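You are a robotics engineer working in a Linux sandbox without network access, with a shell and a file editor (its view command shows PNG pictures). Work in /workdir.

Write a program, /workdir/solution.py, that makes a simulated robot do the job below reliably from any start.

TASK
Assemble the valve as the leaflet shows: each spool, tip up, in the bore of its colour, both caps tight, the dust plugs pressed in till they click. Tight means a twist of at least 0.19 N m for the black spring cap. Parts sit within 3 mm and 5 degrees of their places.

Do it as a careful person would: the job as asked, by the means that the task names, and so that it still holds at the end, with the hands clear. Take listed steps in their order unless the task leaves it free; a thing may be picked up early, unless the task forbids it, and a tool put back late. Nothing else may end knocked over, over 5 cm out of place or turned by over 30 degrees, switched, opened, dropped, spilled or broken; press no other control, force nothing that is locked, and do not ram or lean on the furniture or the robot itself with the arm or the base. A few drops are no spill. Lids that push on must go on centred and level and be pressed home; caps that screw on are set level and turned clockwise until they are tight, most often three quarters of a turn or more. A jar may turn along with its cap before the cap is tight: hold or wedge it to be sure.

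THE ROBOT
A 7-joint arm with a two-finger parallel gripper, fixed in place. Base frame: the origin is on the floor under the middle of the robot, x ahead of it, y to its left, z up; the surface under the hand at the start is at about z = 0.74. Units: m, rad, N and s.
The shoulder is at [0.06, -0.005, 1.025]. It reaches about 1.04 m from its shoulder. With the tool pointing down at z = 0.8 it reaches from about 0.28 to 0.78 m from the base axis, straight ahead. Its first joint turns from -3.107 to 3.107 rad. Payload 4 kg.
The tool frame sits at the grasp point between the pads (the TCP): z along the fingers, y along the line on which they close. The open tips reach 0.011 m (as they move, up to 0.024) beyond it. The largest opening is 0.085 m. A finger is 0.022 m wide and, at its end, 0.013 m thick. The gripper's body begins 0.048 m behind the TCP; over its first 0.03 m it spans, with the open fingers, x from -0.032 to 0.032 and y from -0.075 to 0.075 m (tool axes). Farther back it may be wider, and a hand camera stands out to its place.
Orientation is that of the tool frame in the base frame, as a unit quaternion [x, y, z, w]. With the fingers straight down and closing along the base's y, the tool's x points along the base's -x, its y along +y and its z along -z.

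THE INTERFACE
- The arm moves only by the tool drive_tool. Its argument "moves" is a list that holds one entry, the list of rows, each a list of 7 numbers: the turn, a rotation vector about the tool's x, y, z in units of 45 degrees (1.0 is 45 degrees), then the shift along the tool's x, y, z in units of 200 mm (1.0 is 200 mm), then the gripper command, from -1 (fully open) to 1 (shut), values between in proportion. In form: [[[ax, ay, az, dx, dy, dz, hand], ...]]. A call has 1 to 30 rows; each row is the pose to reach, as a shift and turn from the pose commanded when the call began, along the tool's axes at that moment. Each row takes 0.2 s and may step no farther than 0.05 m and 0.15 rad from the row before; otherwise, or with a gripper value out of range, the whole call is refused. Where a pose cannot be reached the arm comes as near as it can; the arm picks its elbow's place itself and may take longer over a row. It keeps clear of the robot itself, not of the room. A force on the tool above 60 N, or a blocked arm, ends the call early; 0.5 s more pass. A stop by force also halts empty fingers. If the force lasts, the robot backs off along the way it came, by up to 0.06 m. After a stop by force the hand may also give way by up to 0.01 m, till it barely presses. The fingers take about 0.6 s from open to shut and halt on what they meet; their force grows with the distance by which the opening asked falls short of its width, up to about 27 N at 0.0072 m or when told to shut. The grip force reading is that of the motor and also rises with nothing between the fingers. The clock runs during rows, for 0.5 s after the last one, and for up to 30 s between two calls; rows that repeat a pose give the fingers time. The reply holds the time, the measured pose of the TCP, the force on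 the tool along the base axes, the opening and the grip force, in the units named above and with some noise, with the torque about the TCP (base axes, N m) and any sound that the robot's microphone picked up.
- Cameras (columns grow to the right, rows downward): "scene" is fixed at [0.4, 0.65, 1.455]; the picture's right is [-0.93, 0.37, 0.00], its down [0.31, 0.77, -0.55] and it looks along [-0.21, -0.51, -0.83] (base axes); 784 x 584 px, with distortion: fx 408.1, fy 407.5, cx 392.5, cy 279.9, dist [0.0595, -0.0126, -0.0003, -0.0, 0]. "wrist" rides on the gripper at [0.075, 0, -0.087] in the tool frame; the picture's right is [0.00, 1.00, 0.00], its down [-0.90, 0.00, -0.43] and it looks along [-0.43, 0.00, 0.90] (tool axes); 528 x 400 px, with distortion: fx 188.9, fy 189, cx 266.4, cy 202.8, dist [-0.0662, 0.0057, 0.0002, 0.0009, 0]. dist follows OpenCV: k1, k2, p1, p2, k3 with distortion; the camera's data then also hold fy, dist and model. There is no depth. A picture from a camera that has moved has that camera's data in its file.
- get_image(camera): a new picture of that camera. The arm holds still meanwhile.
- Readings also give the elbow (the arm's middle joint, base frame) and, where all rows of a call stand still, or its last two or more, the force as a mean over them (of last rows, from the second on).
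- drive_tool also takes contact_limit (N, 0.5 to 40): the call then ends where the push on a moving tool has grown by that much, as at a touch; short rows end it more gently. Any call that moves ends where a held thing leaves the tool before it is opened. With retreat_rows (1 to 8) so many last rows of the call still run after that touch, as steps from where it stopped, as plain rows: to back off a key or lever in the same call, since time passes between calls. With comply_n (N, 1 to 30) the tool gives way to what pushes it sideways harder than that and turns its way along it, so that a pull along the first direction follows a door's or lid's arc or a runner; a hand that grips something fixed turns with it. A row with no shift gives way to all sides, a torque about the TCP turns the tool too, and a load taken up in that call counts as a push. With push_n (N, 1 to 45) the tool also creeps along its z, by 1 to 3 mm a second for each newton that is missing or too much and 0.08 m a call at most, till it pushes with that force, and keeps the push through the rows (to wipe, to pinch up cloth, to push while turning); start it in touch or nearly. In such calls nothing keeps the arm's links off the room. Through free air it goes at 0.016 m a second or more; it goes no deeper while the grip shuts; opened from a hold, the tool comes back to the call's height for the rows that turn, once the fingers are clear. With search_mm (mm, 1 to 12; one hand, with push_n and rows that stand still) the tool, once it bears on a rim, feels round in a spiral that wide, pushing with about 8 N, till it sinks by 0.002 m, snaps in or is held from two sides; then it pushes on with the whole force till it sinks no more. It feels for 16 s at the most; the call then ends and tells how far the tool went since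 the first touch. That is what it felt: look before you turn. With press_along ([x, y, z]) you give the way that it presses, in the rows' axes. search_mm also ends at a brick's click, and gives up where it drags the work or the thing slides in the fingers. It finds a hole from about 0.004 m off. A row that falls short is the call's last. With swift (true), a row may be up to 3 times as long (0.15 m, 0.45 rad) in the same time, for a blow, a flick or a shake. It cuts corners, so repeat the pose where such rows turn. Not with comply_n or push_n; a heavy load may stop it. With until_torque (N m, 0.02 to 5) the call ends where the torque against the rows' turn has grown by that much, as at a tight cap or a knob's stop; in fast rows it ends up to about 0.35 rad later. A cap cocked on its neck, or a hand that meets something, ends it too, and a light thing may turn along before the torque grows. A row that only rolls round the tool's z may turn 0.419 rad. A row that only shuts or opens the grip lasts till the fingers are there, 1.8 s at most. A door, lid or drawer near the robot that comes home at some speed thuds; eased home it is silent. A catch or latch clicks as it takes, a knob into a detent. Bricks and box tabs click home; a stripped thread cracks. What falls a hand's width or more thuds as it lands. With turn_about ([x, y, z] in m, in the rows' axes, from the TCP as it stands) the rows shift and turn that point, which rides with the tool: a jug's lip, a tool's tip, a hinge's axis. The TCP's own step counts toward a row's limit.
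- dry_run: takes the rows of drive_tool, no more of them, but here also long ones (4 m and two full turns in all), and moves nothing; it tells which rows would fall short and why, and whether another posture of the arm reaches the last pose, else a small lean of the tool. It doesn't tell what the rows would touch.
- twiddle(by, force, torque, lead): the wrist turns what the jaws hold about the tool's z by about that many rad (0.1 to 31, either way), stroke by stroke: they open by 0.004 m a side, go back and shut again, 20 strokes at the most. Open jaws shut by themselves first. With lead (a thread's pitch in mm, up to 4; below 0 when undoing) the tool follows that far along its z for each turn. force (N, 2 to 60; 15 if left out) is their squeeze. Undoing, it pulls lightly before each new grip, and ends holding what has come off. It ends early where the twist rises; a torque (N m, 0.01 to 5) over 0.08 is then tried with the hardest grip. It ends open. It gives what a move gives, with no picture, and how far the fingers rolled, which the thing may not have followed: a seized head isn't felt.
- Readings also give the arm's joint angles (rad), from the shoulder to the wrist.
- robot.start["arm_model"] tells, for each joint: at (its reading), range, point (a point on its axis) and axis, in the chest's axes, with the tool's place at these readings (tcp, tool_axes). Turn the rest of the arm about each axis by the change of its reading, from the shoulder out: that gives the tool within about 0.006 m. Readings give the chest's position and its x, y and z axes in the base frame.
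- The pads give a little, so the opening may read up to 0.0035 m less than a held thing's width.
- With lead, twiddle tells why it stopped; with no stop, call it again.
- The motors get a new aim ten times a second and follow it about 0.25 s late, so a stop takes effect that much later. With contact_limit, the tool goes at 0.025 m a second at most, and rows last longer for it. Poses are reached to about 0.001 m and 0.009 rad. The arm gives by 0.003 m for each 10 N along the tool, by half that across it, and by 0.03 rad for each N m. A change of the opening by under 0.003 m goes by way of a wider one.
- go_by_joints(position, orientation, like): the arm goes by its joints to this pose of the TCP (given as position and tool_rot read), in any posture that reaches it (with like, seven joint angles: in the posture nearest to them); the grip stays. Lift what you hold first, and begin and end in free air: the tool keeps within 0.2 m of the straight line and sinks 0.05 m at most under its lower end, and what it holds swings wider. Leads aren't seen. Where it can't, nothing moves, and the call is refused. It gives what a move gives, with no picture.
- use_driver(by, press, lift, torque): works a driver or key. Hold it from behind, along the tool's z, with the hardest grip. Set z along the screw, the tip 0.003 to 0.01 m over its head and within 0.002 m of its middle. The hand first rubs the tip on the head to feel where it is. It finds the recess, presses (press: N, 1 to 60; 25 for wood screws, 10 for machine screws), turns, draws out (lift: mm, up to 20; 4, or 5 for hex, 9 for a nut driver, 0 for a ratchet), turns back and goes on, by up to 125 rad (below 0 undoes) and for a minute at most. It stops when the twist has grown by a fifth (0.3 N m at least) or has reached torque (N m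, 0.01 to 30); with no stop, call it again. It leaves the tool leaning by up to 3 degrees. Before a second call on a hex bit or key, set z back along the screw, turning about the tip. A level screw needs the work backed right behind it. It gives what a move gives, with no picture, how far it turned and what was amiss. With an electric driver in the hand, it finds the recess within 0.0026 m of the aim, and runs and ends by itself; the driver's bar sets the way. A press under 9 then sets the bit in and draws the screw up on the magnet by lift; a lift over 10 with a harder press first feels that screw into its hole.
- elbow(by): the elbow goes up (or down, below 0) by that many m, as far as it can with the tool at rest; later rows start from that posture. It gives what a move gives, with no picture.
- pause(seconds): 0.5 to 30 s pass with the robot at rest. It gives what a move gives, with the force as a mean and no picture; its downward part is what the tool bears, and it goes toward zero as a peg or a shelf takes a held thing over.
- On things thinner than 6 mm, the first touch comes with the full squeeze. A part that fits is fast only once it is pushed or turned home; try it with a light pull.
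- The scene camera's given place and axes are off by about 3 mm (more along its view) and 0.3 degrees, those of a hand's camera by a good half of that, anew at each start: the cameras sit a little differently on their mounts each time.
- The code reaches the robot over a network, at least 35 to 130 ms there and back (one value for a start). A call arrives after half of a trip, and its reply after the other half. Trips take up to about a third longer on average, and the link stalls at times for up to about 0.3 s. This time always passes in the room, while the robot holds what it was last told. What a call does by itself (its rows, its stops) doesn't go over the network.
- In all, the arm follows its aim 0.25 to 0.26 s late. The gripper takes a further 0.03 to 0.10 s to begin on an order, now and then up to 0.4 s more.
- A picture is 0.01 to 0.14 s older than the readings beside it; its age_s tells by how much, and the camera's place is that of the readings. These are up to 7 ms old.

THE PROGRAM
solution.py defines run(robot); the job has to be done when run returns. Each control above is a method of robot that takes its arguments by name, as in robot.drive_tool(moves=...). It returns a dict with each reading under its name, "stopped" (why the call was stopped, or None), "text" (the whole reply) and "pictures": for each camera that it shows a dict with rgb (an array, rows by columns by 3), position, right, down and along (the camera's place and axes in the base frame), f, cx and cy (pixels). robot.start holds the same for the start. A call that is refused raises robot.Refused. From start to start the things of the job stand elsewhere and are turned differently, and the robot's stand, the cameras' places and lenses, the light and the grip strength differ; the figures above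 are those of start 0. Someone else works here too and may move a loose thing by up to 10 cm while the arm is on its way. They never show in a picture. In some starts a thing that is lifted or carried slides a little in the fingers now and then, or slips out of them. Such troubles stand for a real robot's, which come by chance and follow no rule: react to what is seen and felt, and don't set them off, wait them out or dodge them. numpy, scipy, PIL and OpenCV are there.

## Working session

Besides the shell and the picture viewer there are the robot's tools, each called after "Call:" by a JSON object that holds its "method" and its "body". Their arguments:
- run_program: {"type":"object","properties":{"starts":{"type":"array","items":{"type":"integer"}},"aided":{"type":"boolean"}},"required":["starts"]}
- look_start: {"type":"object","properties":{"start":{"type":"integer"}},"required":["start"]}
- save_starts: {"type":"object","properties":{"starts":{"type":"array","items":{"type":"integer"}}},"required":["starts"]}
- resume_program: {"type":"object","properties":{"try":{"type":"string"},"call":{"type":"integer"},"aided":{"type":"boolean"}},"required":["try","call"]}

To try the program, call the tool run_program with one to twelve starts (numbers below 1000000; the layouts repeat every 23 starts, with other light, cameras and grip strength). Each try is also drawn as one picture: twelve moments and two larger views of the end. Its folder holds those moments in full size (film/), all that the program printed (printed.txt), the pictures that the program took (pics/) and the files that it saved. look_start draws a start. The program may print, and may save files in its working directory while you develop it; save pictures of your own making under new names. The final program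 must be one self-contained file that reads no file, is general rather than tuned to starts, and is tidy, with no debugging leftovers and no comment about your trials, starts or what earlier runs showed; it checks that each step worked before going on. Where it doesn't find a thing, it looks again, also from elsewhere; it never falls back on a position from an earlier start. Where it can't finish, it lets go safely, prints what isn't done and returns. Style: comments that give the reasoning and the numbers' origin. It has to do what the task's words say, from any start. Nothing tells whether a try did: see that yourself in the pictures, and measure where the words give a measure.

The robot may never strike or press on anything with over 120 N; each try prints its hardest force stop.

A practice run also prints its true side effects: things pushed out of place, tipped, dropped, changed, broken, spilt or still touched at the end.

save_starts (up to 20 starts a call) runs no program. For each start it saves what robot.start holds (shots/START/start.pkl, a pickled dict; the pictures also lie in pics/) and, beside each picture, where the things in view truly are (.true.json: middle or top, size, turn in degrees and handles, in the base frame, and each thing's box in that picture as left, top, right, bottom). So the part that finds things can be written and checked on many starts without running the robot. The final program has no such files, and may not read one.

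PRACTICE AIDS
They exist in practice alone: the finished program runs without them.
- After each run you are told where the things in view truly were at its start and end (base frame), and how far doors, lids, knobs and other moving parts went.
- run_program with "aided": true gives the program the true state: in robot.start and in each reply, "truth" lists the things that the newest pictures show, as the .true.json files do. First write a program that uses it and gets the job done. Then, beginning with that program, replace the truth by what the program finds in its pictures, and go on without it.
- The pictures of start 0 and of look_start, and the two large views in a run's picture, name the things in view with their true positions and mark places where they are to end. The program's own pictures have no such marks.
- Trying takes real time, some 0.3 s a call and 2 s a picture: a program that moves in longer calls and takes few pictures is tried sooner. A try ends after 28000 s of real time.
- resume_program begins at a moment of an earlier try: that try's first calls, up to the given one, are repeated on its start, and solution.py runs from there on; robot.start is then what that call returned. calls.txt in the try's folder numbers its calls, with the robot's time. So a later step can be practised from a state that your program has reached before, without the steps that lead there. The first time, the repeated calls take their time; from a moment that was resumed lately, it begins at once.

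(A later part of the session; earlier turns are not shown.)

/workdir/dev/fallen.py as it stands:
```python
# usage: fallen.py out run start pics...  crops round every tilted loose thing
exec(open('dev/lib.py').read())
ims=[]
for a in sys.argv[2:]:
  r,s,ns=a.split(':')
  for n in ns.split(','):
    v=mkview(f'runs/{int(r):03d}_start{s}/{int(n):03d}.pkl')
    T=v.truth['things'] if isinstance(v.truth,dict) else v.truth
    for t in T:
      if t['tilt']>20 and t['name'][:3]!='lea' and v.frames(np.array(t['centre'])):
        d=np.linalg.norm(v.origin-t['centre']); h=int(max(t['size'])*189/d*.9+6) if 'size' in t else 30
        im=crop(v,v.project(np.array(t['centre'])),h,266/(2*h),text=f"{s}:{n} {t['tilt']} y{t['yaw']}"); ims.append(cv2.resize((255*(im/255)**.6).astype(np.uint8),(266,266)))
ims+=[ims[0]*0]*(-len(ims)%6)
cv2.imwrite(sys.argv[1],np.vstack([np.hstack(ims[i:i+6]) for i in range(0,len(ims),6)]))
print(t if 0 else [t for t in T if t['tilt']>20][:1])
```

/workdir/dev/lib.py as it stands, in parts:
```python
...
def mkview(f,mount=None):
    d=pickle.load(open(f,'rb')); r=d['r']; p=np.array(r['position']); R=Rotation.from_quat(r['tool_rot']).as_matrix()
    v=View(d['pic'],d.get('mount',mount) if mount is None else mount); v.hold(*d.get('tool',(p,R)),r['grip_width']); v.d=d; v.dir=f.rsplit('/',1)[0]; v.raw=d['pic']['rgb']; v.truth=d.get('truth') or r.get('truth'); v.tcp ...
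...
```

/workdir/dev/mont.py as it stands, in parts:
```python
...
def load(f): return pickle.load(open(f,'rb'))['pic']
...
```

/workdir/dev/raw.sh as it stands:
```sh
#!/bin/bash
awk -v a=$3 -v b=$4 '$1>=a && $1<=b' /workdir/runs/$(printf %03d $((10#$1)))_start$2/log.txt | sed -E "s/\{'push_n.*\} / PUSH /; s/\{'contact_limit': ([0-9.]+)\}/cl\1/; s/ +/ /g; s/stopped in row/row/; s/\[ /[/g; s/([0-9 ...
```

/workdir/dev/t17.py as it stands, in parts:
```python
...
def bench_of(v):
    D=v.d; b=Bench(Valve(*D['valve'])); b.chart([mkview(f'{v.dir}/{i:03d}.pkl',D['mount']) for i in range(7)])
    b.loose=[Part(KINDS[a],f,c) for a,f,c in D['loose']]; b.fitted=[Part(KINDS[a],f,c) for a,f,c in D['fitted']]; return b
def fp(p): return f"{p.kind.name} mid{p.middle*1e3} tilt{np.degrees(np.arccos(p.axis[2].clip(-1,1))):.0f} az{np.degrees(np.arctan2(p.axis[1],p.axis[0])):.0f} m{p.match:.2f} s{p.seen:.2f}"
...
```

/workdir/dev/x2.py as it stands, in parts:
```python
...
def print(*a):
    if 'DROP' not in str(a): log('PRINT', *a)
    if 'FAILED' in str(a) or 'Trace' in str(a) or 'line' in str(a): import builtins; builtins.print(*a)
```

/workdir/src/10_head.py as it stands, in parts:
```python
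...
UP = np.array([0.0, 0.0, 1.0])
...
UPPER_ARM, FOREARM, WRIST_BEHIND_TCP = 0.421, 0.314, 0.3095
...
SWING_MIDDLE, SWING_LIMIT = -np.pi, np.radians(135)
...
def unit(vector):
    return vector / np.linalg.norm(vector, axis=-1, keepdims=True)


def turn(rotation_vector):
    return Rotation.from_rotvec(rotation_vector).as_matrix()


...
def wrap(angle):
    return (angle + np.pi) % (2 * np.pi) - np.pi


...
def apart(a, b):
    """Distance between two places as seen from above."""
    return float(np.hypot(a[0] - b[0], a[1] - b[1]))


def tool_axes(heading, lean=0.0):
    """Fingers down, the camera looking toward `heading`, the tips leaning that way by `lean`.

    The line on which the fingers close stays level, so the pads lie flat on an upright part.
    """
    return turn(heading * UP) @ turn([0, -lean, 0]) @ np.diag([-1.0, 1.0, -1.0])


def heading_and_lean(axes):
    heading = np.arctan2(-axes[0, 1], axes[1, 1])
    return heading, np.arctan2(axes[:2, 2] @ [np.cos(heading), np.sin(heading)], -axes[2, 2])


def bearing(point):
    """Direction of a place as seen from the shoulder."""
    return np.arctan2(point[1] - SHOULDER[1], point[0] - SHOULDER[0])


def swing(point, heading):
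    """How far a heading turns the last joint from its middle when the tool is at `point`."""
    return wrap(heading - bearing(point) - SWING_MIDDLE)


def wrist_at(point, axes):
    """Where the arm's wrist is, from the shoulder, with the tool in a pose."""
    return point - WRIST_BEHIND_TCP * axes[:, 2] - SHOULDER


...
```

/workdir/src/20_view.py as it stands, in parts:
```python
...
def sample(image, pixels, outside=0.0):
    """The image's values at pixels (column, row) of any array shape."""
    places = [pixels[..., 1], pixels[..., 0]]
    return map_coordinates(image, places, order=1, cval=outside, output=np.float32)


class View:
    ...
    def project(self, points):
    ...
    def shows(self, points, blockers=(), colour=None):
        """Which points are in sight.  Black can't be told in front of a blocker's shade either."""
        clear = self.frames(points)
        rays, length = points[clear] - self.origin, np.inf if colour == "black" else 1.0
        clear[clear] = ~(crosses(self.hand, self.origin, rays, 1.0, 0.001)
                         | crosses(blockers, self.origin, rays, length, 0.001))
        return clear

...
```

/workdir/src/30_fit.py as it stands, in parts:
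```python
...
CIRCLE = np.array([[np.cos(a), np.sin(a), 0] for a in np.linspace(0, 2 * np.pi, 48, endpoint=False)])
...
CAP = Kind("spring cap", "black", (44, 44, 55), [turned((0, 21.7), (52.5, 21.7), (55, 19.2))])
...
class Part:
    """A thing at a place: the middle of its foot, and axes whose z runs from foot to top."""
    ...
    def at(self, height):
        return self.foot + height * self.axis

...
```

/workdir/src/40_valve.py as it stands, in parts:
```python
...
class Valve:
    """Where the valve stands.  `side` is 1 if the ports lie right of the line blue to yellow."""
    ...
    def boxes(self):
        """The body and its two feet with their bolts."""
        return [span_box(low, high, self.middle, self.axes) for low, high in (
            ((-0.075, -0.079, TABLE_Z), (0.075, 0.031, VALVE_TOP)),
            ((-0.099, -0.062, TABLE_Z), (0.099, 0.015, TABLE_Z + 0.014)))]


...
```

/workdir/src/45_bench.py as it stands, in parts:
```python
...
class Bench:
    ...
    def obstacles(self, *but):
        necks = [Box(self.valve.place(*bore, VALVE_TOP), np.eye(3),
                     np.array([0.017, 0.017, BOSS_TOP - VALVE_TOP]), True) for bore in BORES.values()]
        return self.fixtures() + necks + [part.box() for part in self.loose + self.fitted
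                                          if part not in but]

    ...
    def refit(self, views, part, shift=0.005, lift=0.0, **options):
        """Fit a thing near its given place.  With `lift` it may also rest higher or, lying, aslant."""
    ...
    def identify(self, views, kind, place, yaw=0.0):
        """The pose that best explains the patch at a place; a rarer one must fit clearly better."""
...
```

```bash
cd /workdir && dev/raw.sh 16 8 572 718 170 | grep -v " d[0-9]* " | head -48; cat > dev/t19.py <<'E'
exec(open('dev/t17.py').read().split("if __name__")[0])
rows=[]
for d in sorted(glob.glob('runs/016_start*')):
    for f in sorted(glob.glob(d+'/*.pkl'))[8:]:
        D=pickle.load(open(f,'rb')); T=D['truth']; T=T['things'] if isinstance(T,dict) else T
        for kn,foot,ax in D['loose'] or []:
            if kn!='spring cap': continue
            p=Part(CAP,foot,ax); t=[t for t in T if 'cap' in t['name'] and apart(t['centre'],p.middle)<.003 and abs(t['centre'][2]-p.middle[2])<.004]
            if not t or (t[0]['tilt']<5 and len(rows)%7): rows.append(None); continue
            v=mkview(f); t=t[0]
            for end,sense in ((p.foot,-1),(p.at(.055),1)):
                sp=end+.01*CIRCLE@p.axes.T; c=sense*p.axis@unit(v.origin-end)
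                if c>.15 and v.shows(sp,Valve(*D['valve']).boxes()).all(): rows.append((t['tilt'],c,np.median(sample(v.hsv[...,2],v.project(sp))),f[9:-4],sense))
rows=[r for r in rows if r]
for lo,hi in((0,20),(60,120),(160,181)):
    R=[r for r in rows if lo<=r[0]<hi]; print(lo,len(R),np.round(np.sort([r[2] for r in R])[::max(1,len(R)//40)],2))
print([(r[3],round(r[1],2),round(float(r[2]),2),r[4]) for r in rows if r[0]>20 and ('t14/' in r[3] or 't8/' in r[3] or r[0]>160)][:40])
E
python3 dev/t19.py | sed 's/np.float64//g'
```

```text
 572 >> step spring cap (0.0400,0.0000)
 572 plan_grip -> <grip [325 281 770.72] sw22 lean0.0 op60 room29.7>
 572 >> take <spring cap [313 249 762 ] ax[348 937.25] m0.92 s2.70> <grip [325 281 770.72] sw22 lean0.0 op60 room29.7>
 579 pic 57
 579 examine -> <spring cap [313 250 762 ] ax[350 936.71] m0.93 s1.00>
 584 pic 58
 584 examine -> <spring cap [313 249 762 ] ax[355 934.74] m0.75 s1.00>
 593 >> park 
 593 plan_parking -> <grip [194 475 770 ] sw-30 lean-0.1 op56 room44.3>
 600 pic 59
 605 lower -> False
 610 let_go -> <spring cap [169 451 762.06] ax[709 704.29] m0.00 s0.00>
 610 plan_grip -> <grip [197 480 773.14] sw-29 lean35.0 op60 room32.2>
 610 >> take <spring cap [169 451 762 ] ax[709 704.29] m0.00 s0.00> <grip [197 480 773.14] sw-29 lean35.0 op60 room32.2>
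 613 pic 60
 613 examine -> <spring cap [206 492 762 ] ax[-706 -707.33] m0.81 s1.00>
 613 take -> False
 613 plan_grip -> <grip [181 468 770.78] sw-31 lean0.0 op60 room52.2>
 613 >> take <spring cap [206 492 762 ] ax[-706 -707.33] m0.81 s1.00> <grip [181 468 770.78] sw-31 lean0.0 op60 room52.2>
 617 pic 61
 617 examine -> <spring cap [205 492 762 ] ax[-705 -708.44] m0.83 s1.00>
 624 pic 62
 624 examine -> <spring cap [205 492 762 ] ax[-706 -708.02] m0.77 s1.00>
 634 >> park 
 634 plan_parking -> <grip [182 470 770.34] sw-76 lean-0.2 op56 room40.5>
 641 pic 63
 646 lower -> False
 651 let_go -> <spring cap [216 470 762.17] ax[-1000 2.] m0.00 s0.00>
 651 plan_grip -> <grip [176 470 773.11] sw-76 lean-35.0 op60 room40.8>
 651 >> take <spring cap [216 470 762.02] ax[-1000 2.] m0.00 s0.00> <grip [176 470 773.11] sw-76 lean-35.0 op60 room40.8>
 655 pic 64
 655 examine -> <spring cap [217 462 762 ] ax[-999 5.5 ] m0.96 s1.00>
 655 take -> False
 655 plan_grip -> <grip [177 462 773 ] sw-76 lean-35.0 op60 room40.8>
 655 >> take <spring cap [217 462 762 ] ax[-999 5.5 ] m0.96 s1.00> <grip [177 462 773 ] sw-76 lean-35.0 op60 room40.8>
 657 pic 65
 657 examine -> <spring cap [217 462 762 ] ax[-999 7.64] m0.95 s1.00>
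 664 pic 66
 664 examine -> <spring cap [217 462 762 ] ax[-1000 0.99] m0.88 s1.00>
 674 >> park 
 674 plan_parking -> <grip [181 478 780.62] sw59 lean55.0 op56 room6.1>
 685 pic 67
 685 SLID [1.46 -0.01 1.02]
 689 lower -> False
 694 let_go -> <spring cap [188 471 742.19] ax[-1.53 -2.18] m0.00 s0.00>
 694 plan_grip -> <grip [188 471 787.78] sw0 lean0.0 op60 room45.0>
 694 >> take <spring cap [188 471 740.06] ax[-1.53 -2.18] m0.00 s0.00> <grip [188 471 787.78] sw0 lean0.0 op60 room45.0>
 699 pic 68
0 199 [0.12 0.13 0.15 0.16 0.17 0.17 0.17 0.18 0.18 0.19 0.19 0.19 0.19 0.19 0.19 0.2  0.2  0.2  0.2  0.21 0.21 0.21 0.21 0.21 0.22 0.22 0.22 0.22 0.22 0.22 0.22 0.23 0.23 0.24 0.24 0.24 0.25 0.25 0.26
 0.26 0.27 0.27 0.29 0.3  0.3  0.31 0.32 0.36 0.38 0.42]
60 33 [0.02 0.03 0.04 0.05 0.06 0.08 0.11 0.11 0.12 0.12 0.12 0.12 0.12 0.13 0.13 0.13 0.14 0.14 0.14 0.14 0.15 0.15 0.16 0.16 0.16 0.16 0.17 0.17 0.23 0.24 0.24 0.25 0.26]
160 9 [0.01 0.03 0.03 0.04 0.04 0.04 0.05 0.05 0.07]
[('start14/064', (0.51), 0.03, 1), ('start14/065', (0.75), 0.06, 1), ('start14/067', (0.93), 0.03, 1), ('start14/068', (0.74), 0.07, -1), ('start14/069', (0.57), 0.05, -1), ('start14/071', (0.9), 0.14, 1), ('start14/074', (0.87), 0.14, 1), ('start14/078', (0.65), 0.13, 1), ('start14/084', (0.77), 0.14, 1), ('start14/093', (0.76), 0.13, 1), ('start14/095', (0.86), 0.12, 1), ('start14/096', (0.82), 0.12, 1), ('start15/155', (0.63), 0.05, -1), ('start15/157', (0.9), 0.04, -1), ('start15/158', (0.88), 0.04, -1), ('start15/159', (1.0), 0.03, -1), ('start15/160', (1.0), 0.01, -1), ('start8/056', (0.7), 0.13, 1), ('start8/057', (0.24), 0.24, 1), ('start8/058', (0.37), 0.15, 1), ('start8/061', (0.19), 0.24, -1), ('start8/062', (0.29), 0.17, -1), ('start8/068', (0.92), 0.04, 1)]
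```

```bash
cd /workdir && cat > /tmp/t.py <<'E'
exec(open('dev/t17.py').read().split("if __name__")[0])
for s,n in ((14,64),(14,65),(8,60),(8,61),(8,64),(8,65),(8,66)):
    v=mkview(f'runs/016_start{s}/{n:03d}.pkl'); b=bench_of(v); p=min((p for p in b.loose if p.kind is CAP),key=lambda p:apart(p.middle,v.tcp))
    r=b.refit([v],p,.004); print(s,n,fp(p),'|',fp(r),'|',fp(b.identify([v],CAP,p.middle)))
    for end,sense in ((r.foot,-1),(r.at(.055),1)):
        sp=end+.01*CIRCLE@r.axes.T; print('    ',sense,round(sense*r.axis@unit(v.origin-end),2),v.shows(sp).mean(),v.shows(sp,b.obstacles(p)).mean(),np.percentile(sample(v.hsv[...,2],v.project(sp)),[10,50,90]))
E
python3 /tmp/t.py; python3 dev/fallen.py /tmp/a.png 16:14:61,62,63,64,65 16:8:50,51,52,57,58,60,61,62,64,65,66
```

```text
14 64 spring cap mid[368.23 205.61 762.  ] tilt90 az15 m0.00 s0.00 | spring cap mid[369.83 205.6  762.  ] tilt90 az16 m0.87 s0.87 | spring cap mid[364.17 204.07 762.  ] tilt90 az16 m0.50 s0.94
     -1 -0.67 1.0 1.0 [0.23 0.33 0.39]
     1 0.5 1.0 0.75 [0.02 0.03 0.12]
14 65 spring cap mid[369.83 205.6  762.  ] tilt90 az16 m0.00 s0.00 | spring cap mid[369.4  205.34 762.  ] tilt90 az16 m0.58 s0.80 | spring cap mid[369.42 205.33 762.  ] tilt90 az16 m0.57 s0.82
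     -1 -0.87 1.0 1.0 [0.35 0.55 0.65]
     1 0.75 1.0 0.6875 [0.04 0.06 0.13]
8 60 spring cap mid[188.81 471.18 762.05] tilt90 az45 m0.00 s0.00 | spring cap mid[186.59 473.41 762.05] tilt90 az-135 m0.81 s1.00 | spring cap mid[186.52 473.34 762.  ] tilt90 az-135 m0.80 s1.00
     -1 0.52 1.0 1.0 [0.09 0.1  0.11]
     1 -0.69 1.0 1.0 [0.18 0.28 0.38]
8 61 spring cap mid[186.59 473.41 762.05] tilt90 az-135 m0.00 s0.00 | spring cap mid[185.64 472.7  762.05] tilt90 az-135 m0.83 s1.00 | spring cap mid[182.75 469.78 762.  ] tilt90 az45 m0.50 s1.00
     -1 0.2 1.0 1.0 [0.22 0.24 0.24]
     1 -0.41 1.0 1.0 [0.16 0.22 0.37]
8 64 spring cap mid[188.71 470.55 762.01] tilt90 az180 m0.00 s0.00 | spring cap mid[189.89 468.86 762.01] tilt90 az-180 m0.38 s1.00 | spring cap mid[183.14 455.65 762.  ] tilt90 az90 m0.42 s1.00
     -1 -0.11 1.0 1.0 [0.13 0.15 0.21]
     1 -0.1 1.0 1.0 [0.16 0.26 0.41]
8 65 spring cap mid[189.87 462.63 762.  ] tilt90 az180 m0.00 s0.00 | spring cap mid[189.86 462.36 762.  ] tilt90 az180 m0.95 s1.00 | spring cap mid[190.27 462.38 762.  ] tilt90 az-1 m1.00 s1.00
     -1 -0.11 1.0 1.0 [0.13 0.15 0.17]
     1 -0.1 1.0 1.0 [0.17 0.23 0.35]
8 66 spring cap mid[189.86 462.36 762.  ] tilt90 az180 m0.00 s0.00 | spring cap mid[189.92 462.23 762.  ] tilt90 az180 m0.88 s1.00 | spring cap mid[189.8  462.26 762.  ] tilt90 az-0 m0.53 s1.00
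     -1 -0.15 1.0 1.0 [0.13 0.15 0.17]
     1 -0.16 1.0 1.0 [0.12 0.14 0.17]
[{'name': 'black spring cap', 'centre': [0.19, 0.463, 0.762], 'size': [0.044, 0.044, 0.055], 'yaw': -90.0, 'tilt': 90, 'foot_top_z': [0.734, 0.79]}]
```

View /tmp/a.png

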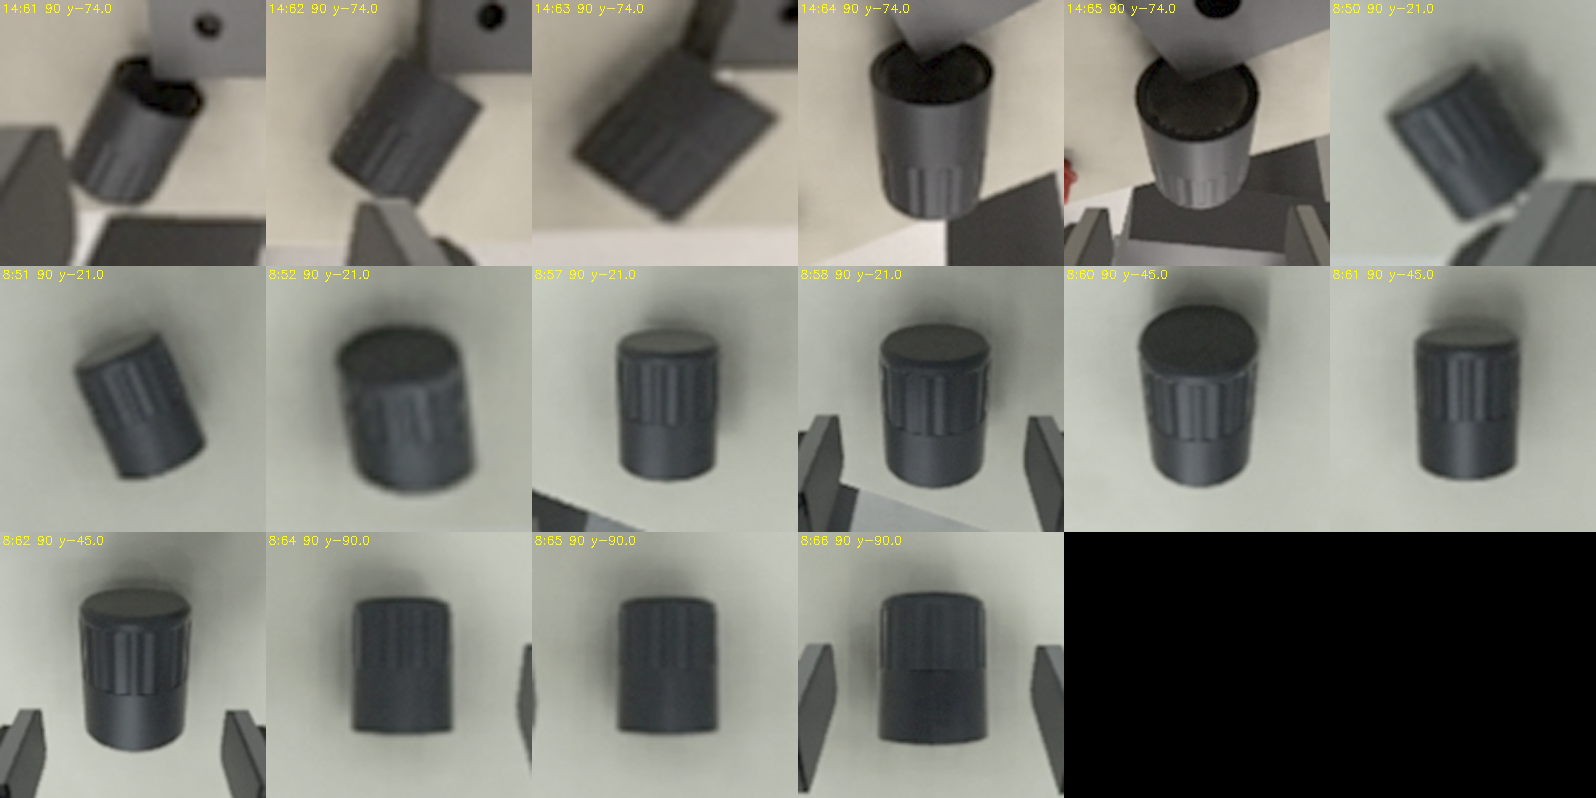

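```bash
cd /workdir && cat > /tmp/t.py <<'E'
exec(open('dev/lib.py').read())
def bend(point,axes):
    wrist = wrist_at(point, axes); span = np.linalg.norm(wrist)
    hinge = unit(np.cross(UP, wrist))
    droop = np.arccos(np.clip((span ** 2 + FOREARM ** 2 - UPPER_ARM ** 2) / (2 * span * FOREARM),-1,1))
    forearm = turn(droop * hinge) @ wrist / span
    return np.arccos(forearm @ axes[:, 2])
rows=[]
for f in sorted(glob.glob('runs/016_start*/*.pkl'))[::2]:
    r=pickle.load(open(f,'rb'))['r']; p=np.array(r['position']); R=Rotation.from_quat(r['tool_rot']).as_matrix()
    rows.append((bend(p,R),r['joint angles'][5],abs(heading_and_lean(R)[1]),r['joint angles'][2],r['joint angles'][4],r['joint angles'][6],wrap(swing(p,heading_and_lean(R)[0]))))
A=np.array(rows); print(len(A),np.percentile(A[:,1]-A[:,0],[0,1,10,50,90,99,100]))
print(A[np.argsort(-A[:,1])[:12]]); print(A[np.argsort(-abs(A[:,1]-A[:,0]))[:8]])
for (x,y,sw,le) in ((.1549,.480,-94,-54.9),(.513,.2958,59,55.1),(.0316,.532,58,55),(.5616,-.024,94,-54.8),(.504,.344,-71,55),(.4838,-.347,-22,35),(.5678,-.075,0,39.7)):
    print([round(bend(np.array([x,y,z]),tool_axes(bearing([x,y])+SWING_MIDDLE+np.radians(sw),np.radians(le))),2) for z in(.77,.85,.92,1.0)])
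E
python3 /tmp/t.py | sed 's/np.float64//g'
```

```text
941 [-0.49 -0.2  -0.02  0.02  0.22  0.46  0.76]
[[ 1.98  1.99  0.61  0.33 -0.22  0.14  0.  ]
 [ 1.99  1.97  0.71 -0.22 -0.04 -0.37 -0.39]
 [ 1.91  1.97  0.61 -0.56  0.6   0.16  0.47]
 [ 1.88  1.95  0.61  2.19  0.37 -1.25 -1.33]
 [ 1.93  1.92  0.61 -0.05  0.04 -0.02 -0.  ]
 [ 1.74  1.89  0.61 -1.05  0.63 -0.53 -0.  ]
 [ 1.86  1.89  0.05 -1.15  1.1  -0.84 -0.72]
 [ 1.88  1.88  0.61 -0.05 -0.3  -0.61 -0.77]
 [ 1.87  1.87  0.61  0.32 -0.2   0.16  0.01]
 [ 1.88  1.87  0.61 -0.91  0.38 -0.86 -0.66]
 [ 1.84  1.87  0.05 -1.09  1.04 -0.86 -0.72]
 [ 1.75  1.87  0.61  1.94  0.74 -0.83 -0.53]]
[[ 0.32  1.08  0.48  2.03  1.7  -2.01 -0.52]
 [ 0.55  1.29  0.    1.67  1.25 -1.15 -0.  ]
 [ 0.82  1.4   0.09 -1.31  1.22  0.41  1.33]
 [ 0.98  1.54  0.    1.6   1.16 -0.86 -0.01]
 [ 1.22  1.77  0.97  2.29  1.48 -2.74 -1.35]
 [ 0.77  1.3   0.25  1.38  1.02 -1.24 -0.21]
 [ 0.97  1.49  0.13  1.61  1.18 -0.78 -0.  ]
 [ 1.02  1.53  0.   -1.49  1.1  -0.04  0.78]]
[(1.35), (1.44), (1.54), (1.66)]
[(1.93), (2.0), (2.09), (2.25)]
[(1.92), (1.99), (2.09), (2.24)]
[(1.36), (1.45), (1.54), (1.67)]
[(1.75), (1.82), (1.91), (2.04)]
[(1.87), (2.0), (2.19), (2.46)]
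[(1.94), (2.07), (2.24), (2.56)]
```

```bash
cd /workdir && wc -l src/* dev/*.py && cat src/10_head.py src/20_view.py
```

```text
   155 src/10_head.py
   115 src/20_view.py
   203 src/30_fit.py
    89 src/40_valve.py
   232 src/45_bench.py
   145 src/50_arm.py
   183 src/60_plan.py
   363 src/70_job.py
   204 dev/70_job_draft.py
   122 dev/base.py
    24 dev/col.py
    26 dev/e1.py
    27 dev/e2.py
    32 dev/e3.py
    29 dev/e4.py
    19 dev/e5.py
    18 dev/e6.py
    13 dev/e7.py
    22 dev/e8.py
    16 dev/e9.py
     5 dev/ed.py
    39 dev/ep.py
    15 dev/fallen.py
    58 dev/geom1.py
    16 dev/handview.py
    23 dev/lay.py
    18 dev/lib.py
    24 dev/mont.py
    12 dev/sheet.py
    13 dev/stage.py
    13 dev/t1.py
    11 dev/t10.py
    14 dev/t11.py
    17 dev/t12.py
     9 dev/t13.py
    11 dev/t14.py
    36 dev/t15.py
    13 dev/t16.py
    17 dev/t17.py
    31 dev/t18.py
    17 dev/t19.py
    17 dev/t2.py
    34 dev/t3.py
    49 dev/t4.py
    16 dev/t5.py
    15 dev/t6.py
    15 dev/t7.py
    10 dev/t8.py
    24 dev/t9.py
    36 dev/v1.py
    95 dev/wrap.py
    86 dev/x1.py
    36 dev/x2.py
  2882 total
"""Assemble the twin spool valve: spools, wiper rings, springs, spring caps, dust plugs.

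The hand camera does nearly all the measuring.  It is first calibrated on the valve's painted
rings; every part is then found by fitting its outline, gripped, measured again in the fingers,
fed into its place by feel, and looked at once more before the next step begins.
Units are m, rad, N and s; places are in the base frame unless a name says otherwise.
"""
from collections import namedtuple
from functools import lru_cache
from itertools import product

import cv2
import numpy as np
from scipy.ndimage import map_coordinates
from scipy.spatial.transform import Rotation

UP = np.array([0.0, 0.0, 1.0])
TABLE_Z = 0.74                      # from the robot's description

# The valve, measured with the hand camera and by touch.  Its frame has the origin on the table
# midway between the bores, u from the blue bore to the yellow one, and v away from the ports.
VALVE_TOP = TABLE_Z + 0.085
BOSS_TOP = TABLE_Z + 0.095          # the threaded necks round the bores
BORES = {"blue": (-0.040, 0.0), "yellow": (0.040, 0.0)}
PORTS = [(-0.048, -0.0582), (0.0, -0.0582), (0.048, -0.0582)]
PORT_RADIUS = 0.0066
PAINT_RADII = (0.0224, 0.0275)      # the coloured ring painted round each bore
PAINT_TOP = VALVE_TOP + 0.00045

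# The arm, from its description and its arm_model.
SHOULDER = np.array([0.06, -0.005, 1.025])
UPPER_ARM, FOREARM, WRIST_BEHIND_TCP = 0.421, 0.314, 0.3095
WRIST_REACH = 0.731                 # the elbow stays bent by 12 degrees
WRIST_NEAREST = 0.25                # the elbow folds no farther
# With the elbow up, the last joint is in the middle of its +-175 degrees when the hand camera
# looks back at the robot.  Headings keep 40 degrees away from either end.
SWING_MIDDLE, SWING_LIMIT = -np.pi, np.radians(135)
FULL_OPENING = 0.085

Box = namedtuple("Box", "centre axes half round", defaults=[False])     # round: a cylinder along z


def unit(vector):
    return vector / np.linalg.norm(vector, axis=-1, keepdims=True)


def turn(rotation_vector):
    return Rotation.from_rotvec(rotation_vector).as_matrix()


def turn_between(axes_from, axes_to):
    """The rotation vector, in the first axes, that leads to the second."""
    return Rotation.from_matrix(axes_from.T @ axes_to).as_rotvec()


def wrap(angle):
    return (angle + np.pi) % (2 * np.pi) - np.pi


def at_height(point, z):
    return np.array([point[0], point[1], z])


def apart(a, b):
    """Distance between two places as seen from above."""
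    return float(np.hypot(a[0] - b[0], a[1] - b[1]))


def tool_axes(heading, lean=0.0):
    """Fingers down, the camera looking toward `heading`, the tips leaning that way by `lean`.

    The line on which the fingers close stays level, so the pads lie flat on an upright part.
    """
    return turn(heading * UP) @ turn([0, -lean, 0]) @ np.diag([-1.0, 1.0, -1.0])


def heading_and_lean(axes):
    heading = np.arctan2(-axes[0, 1], axes[1, 1])
    return heading, np.arctan2(axes[:2, 2] @ [np.cos(heading), np.sin(heading)], -axes[2, 2])


def bearing(point):
    """Direction of a place as seen from the shoulder."""
    return np.arctan2(point[1] - SHOULDER[1], point[0] - SHOULDER[0])


def swing(point, heading):
    """How far a heading turns the last joint from its middle when the tool is at `point`."""
    return wrap(heading - bearing(point) - SWING_MIDDLE)


def wrist_at(point, axes):
    """Where the arm's wrist is, from the shoulder, with the tool in a pose."""
    return point - WRIST_BEHIND_TCP * axes[:, 2] - SHOULDER


def within_reach(point, axes):
    """`point`, drawn level toward the shoulder as far as the arm's length demands."""
    wrist = wrist_at(point, axes)
    excess = np.hypot(*wrist[:2]) - np.sqrt(WRIST_REACH ** 2 - wrist[2] ** 2)
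    return point - max(excess, 0.0) * unit(at_height(wrist, 0.0))


def tip_reach(opening):
    """How far the tips reach beyond the TCP: they swing on 57 mm links, from 11 to 24 mm."""
    return np.sqrt(0.0568 ** 2 - (opening / 2 - 0.0054) ** 2) - 0.0326


def span_box(low, high, origin=np.zeros(3), axes=np.eye(3)):
    """The box between two corners that are given in the frame (origin, axes)."""
    low, high = np.array(low, float), np.array(high, float)
    return Box(origin + axes @ (low + high) / 2, axes, np.abs(high - low) / 2)


def hand_boxes(opening, origin=np.zeros(3), axes=np.eye(3)):
    """The hand's bulk, pads first: from its description and from scene pictures of the hand."""
    gap, tip = opening / 2, tip_reach(opening)
    spans = []
    for (x, inner, outer, back, front) in (
            (0.011, gap, gap + 0.013, tip - 0.040, tip),                 # pads
            (0.014, gap, gap + 0.031, tip - 0.060, tip - 0.040),         # knuckles
            (0.020, gap, gap + 0.012, -0.060, tip - 0.042),              # inner links
            (0.016, 0.030, 0.064 + 0.3 * gap, -0.096, -0.033)):          # outer links
        spans += [((-x, side * inner, back), (x, side * outer, front)) for side in (1, -1)]
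    spans += [((-0.020, -0.042, -0.100), (0.020, 0.042, -0.048)),        # body, bevelled
              ((-0.032, -0.042, -0.100), (0.032, 0.042, -0.057)),
              ((-0.038, -0.038, -0.140), (0.038, 0.038, -0.100)),        # flange
              ((-0.044, -0.044, -0.340), (0.044, 0.044, -0.140)),        # wrist
              ((-0.056, -0.018, -0.123), (-0.030, 0.018, -0.085)),       # cable box
              ((0.036, -0.015, -0.128), (0.101, 0.015, -0.084)),         # hand camera
              ((0.030, -0.046, -0.170), (0.082, 0.046, -0.137))]         # sensor head
    return [span_box(low, high, origin, axes) for low, high in spans]


def box_distance(box, points):
    """Signed distance of points from a box."""
    local = (points - box.centre) @ box.axes
    excess = np.abs(local) - box.half
    if box.round:
        excess[..., 1] = np.hypot(local[..., 0], local[..., 1]) - box.half[0]
        excess = excess[..., 1:]
    return np.linalg.norm(np.maximum(excess, 0), axis=-1) + np.minimum(excess.max(axis=-1), 0)


def crosses(boxes, origin, rays, length=np.inf, margin=0.0):
    """Which rays meet any of the boxes within `length` times their own extent."""
    hit = np.zeros(len(rays), bool)
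    for box in boxes:
        start, way = (origin - box.centre) @ box.axes, box.axes.T @ rays.T + 1e-12
        one, other = ((side * (box.half + margin) - start)[:, None] / way for side in (-1, 1))
        enter, leave = np.minimum(one, other).max(axis=0), np.maximum(one, other).min(axis=0)
        hit |= (enter < leave) & (leave > 0) & (enter < length)
    return hit


# ---------------------------------------------------------------------------- pictures

# Hue (degrees), its tolerance, and the least saturation, once the table counts as white.
# Blue needs more saturation than the valve's blue-grey paint has (0.3).
HUES = {"red": (-6, 16, 0.28), "orange": (22, 12, 0.28), "yellow": (50, 15, 0.28),
        "green": (143, 38, 0.17), "blue": (226, 22, 0.42)}


def ramp(value, middle, width):
    return np.clip(0.5 + (value - middle) / width, 0, 1)


def sample(image, pixels, outside=0.0):
    """The image's values at pixels (column, row) of any array shape."""
    places = [pixels[..., 1], pixels[..., 0]]
    return map_coordinates(image, places, order=1, cval=outside, output=np.float32)


class View:
    """One picture with its camera, and the hand as it stood in it."""

    def __init__(self, picture, mount=np.zeros(6)):
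        self.given = (np.array(picture["position"], float),
                      np.array([picture[name] for name in ("right", "down", "along")], float).T)
        self.lens = np.array([[picture["f"], 0, picture["cx"]],
                              [0, picture.get("fy", picture["f"]), picture["cy"]], [0, 0, 1]])
        self.lens[:2, 2] -= 0.5     # the camera's data count from a pixel's corner, arrays from its middle
        self.dist = np.array(picture.get("dist", np.zeros(5)), float)
        self.remount(mount)
        self.tcp, self.tool, self.hand = None, None, []
        self.reading = None         # the tool's pose as the arm read it
        # The table fills most of the brighter half, so dividing by it removes cast and exposure.
        rgb = np.asarray(picture["rgb"], np.float32)
        level = rgb.sum(axis=2)
        self.rgb = rgb / np.median(rgb[level >= np.percentile(level, 55)], axis=0)
        self.hsv = cv2.cvtColor(cv2.GaussianBlur(self.rgb, (0, 0), 0.5), cv2.COLOR_RGB2HSV)
        self.tints = {}

    def hold(self, tcp, tool, opening):
        """Note the tool's pose in this picture, and the hand's boxes but for the camera's own."""
        self.tcp, self.tool = tcp, tool
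        self.hand = [box for box in hand_boxes(opening, tcp, tool) if box_distance(box, self.origin) > 0.01]

    def remount(self, mount):
        """Correct the camera's given place and axes by a shift and a turn in its own frame."""
        origin, axes = self.given
        self.origin, self.axes = origin + axes @ mount[:3], axes @ turn(mount[3:])

    def project(self, points):
        x, y, depth = np.moveaxis((points - self.origin) @ self.axes, -1, 0)
        x, y = x / np.maximum(depth, 1e-4), y / np.maximum(depth, 1e-4)
        k1, k2, p1, p2, k3 = self.dist
        r2 = x * x + y * y
        # The lens model folds back far outside the picture; it is held at the corners' value.
        held = np.minimum(r2, 4.0)
        gain = 1 + held * (k1 + held * (k2 + held * k3))
        flat = np.stack([x * gain + 2 * p1 * x * y + p2 * (held + 2 * x * x),
                         y * gain + 2 * p2 * x * y + p1 * (held + 2 * y * y)], axis=-1)
        flat = np.where(r2[..., None] < 9.0, flat, 9.0)
        return flat * np.diag(self.lens)[:2] + self.lens[:2, 2]

    def frames(self, points, border=3):
        """Which points fall into the picture, `border` px from its edges."""
        pixels = self.project(points)
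        return np.all((pixels > border) & (pixels < np.array(self.rgb.shape[1::-1]) - 1 - border), axis=-1)

    def shows(self, points, blockers=(), colour=None):
        """Which points are in sight.  Black can't be told in front of a blocker's shade either."""
        clear = self.frames(points)
        rays, length = points[clear] - self.origin, np.inf if colour == "black" else 1.0
        clear[clear] = ~(crosses(self.hand, self.origin, rays, 1.0, 0.001)
                         | crosses(blockers, self.origin, rays, length, 0.001))
        return clear

    def tint(self, colour):
        """How surely each pixel has the colour, from 0 to 1, in light and in shade alike."""
        if colour not in self.tints:
            hue, saturation, value = cv2.split(self.hsv)
            saturation = saturation * value / (value + 0.02)        # grain colours the darkest spots
            if colour == "black":
                # Black plastic has 0.25 of the table's brightness.  In a sheen it has up to 0.6,
                # like a shadow, but is then faintly blue, though less so than the valve.
                sheen = ramp(-value, -0.64, 0.1) * ramp(-np.abs(saturation - 0.16), -0.09, 0.04) \
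                    * (np.abs(hue - 240) < 50)
                sure = np.maximum(ramp(-value, -0.4, 0.2) * ramp(-saturation, -0.45, 0.1), sheen)
            else:
                middle, tolerance, least = HUES[colour]
                off = np.abs((hue - middle + 180) % 360 - 180)
                sure = ramp(-off, -tolerance, 5) * ramp(saturation, least, 0.14)
            self.tints[colour] = sure.astype(np.float32)
        return self.tints[colour]

    def edges(self, pixels, normals, colour, window):
        """Distance along each normal to the edge of something of that colour, or nan.

        The colour only chooses among the edges.  Their place is the peak of the plain
        gradient, which blur and shade don't move.  With no colour the strongest one is taken.
        """
        steps = np.arange(-window - 3, window + 3.1, 0.5)
        line = pixels[:, None] + steps[:, None] * normals[:, None]
        profile = np.stack([sample(self.rgb[..., c], line) for c in range(3)], axis=-1)
        slope = np.linalg.norm(profile[:, 6:-4] - profile[:, 4:-6], axis=-1)
        before, here, after = slope[:, :-2], slope[:, 1:-1], slope[:, 2:]
        score = np.where((here >= before) & (here > after) & (here > 0.025), np.sqrt(here), 0)
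        if colour:
            tint = sample(self.tint(colour), line)
            within = np.maximum(tint[:, 2:-10], tint[:, 4:-8])          # 2 and 1 px inside
            beyond = (tint[:, 9:-3] + tint[:, 12:]) / 2                 # 1.5 and 3 px outside
            score = score * np.where(within - beyond > 0.3, within - beyond, 0)
        rows, best = np.arange(len(pixels)), score.argmax(axis=1)
        a, b, c = before[rows, best], here[rows, best], after[rows, best]
        offsets = steps[6:-6][best] + 0.25 * (a - c) / np.minimum(a - 2 * b + c, -1e-6)
        return np.where(score[rows, best] > 0, offsets, np.nan)
```

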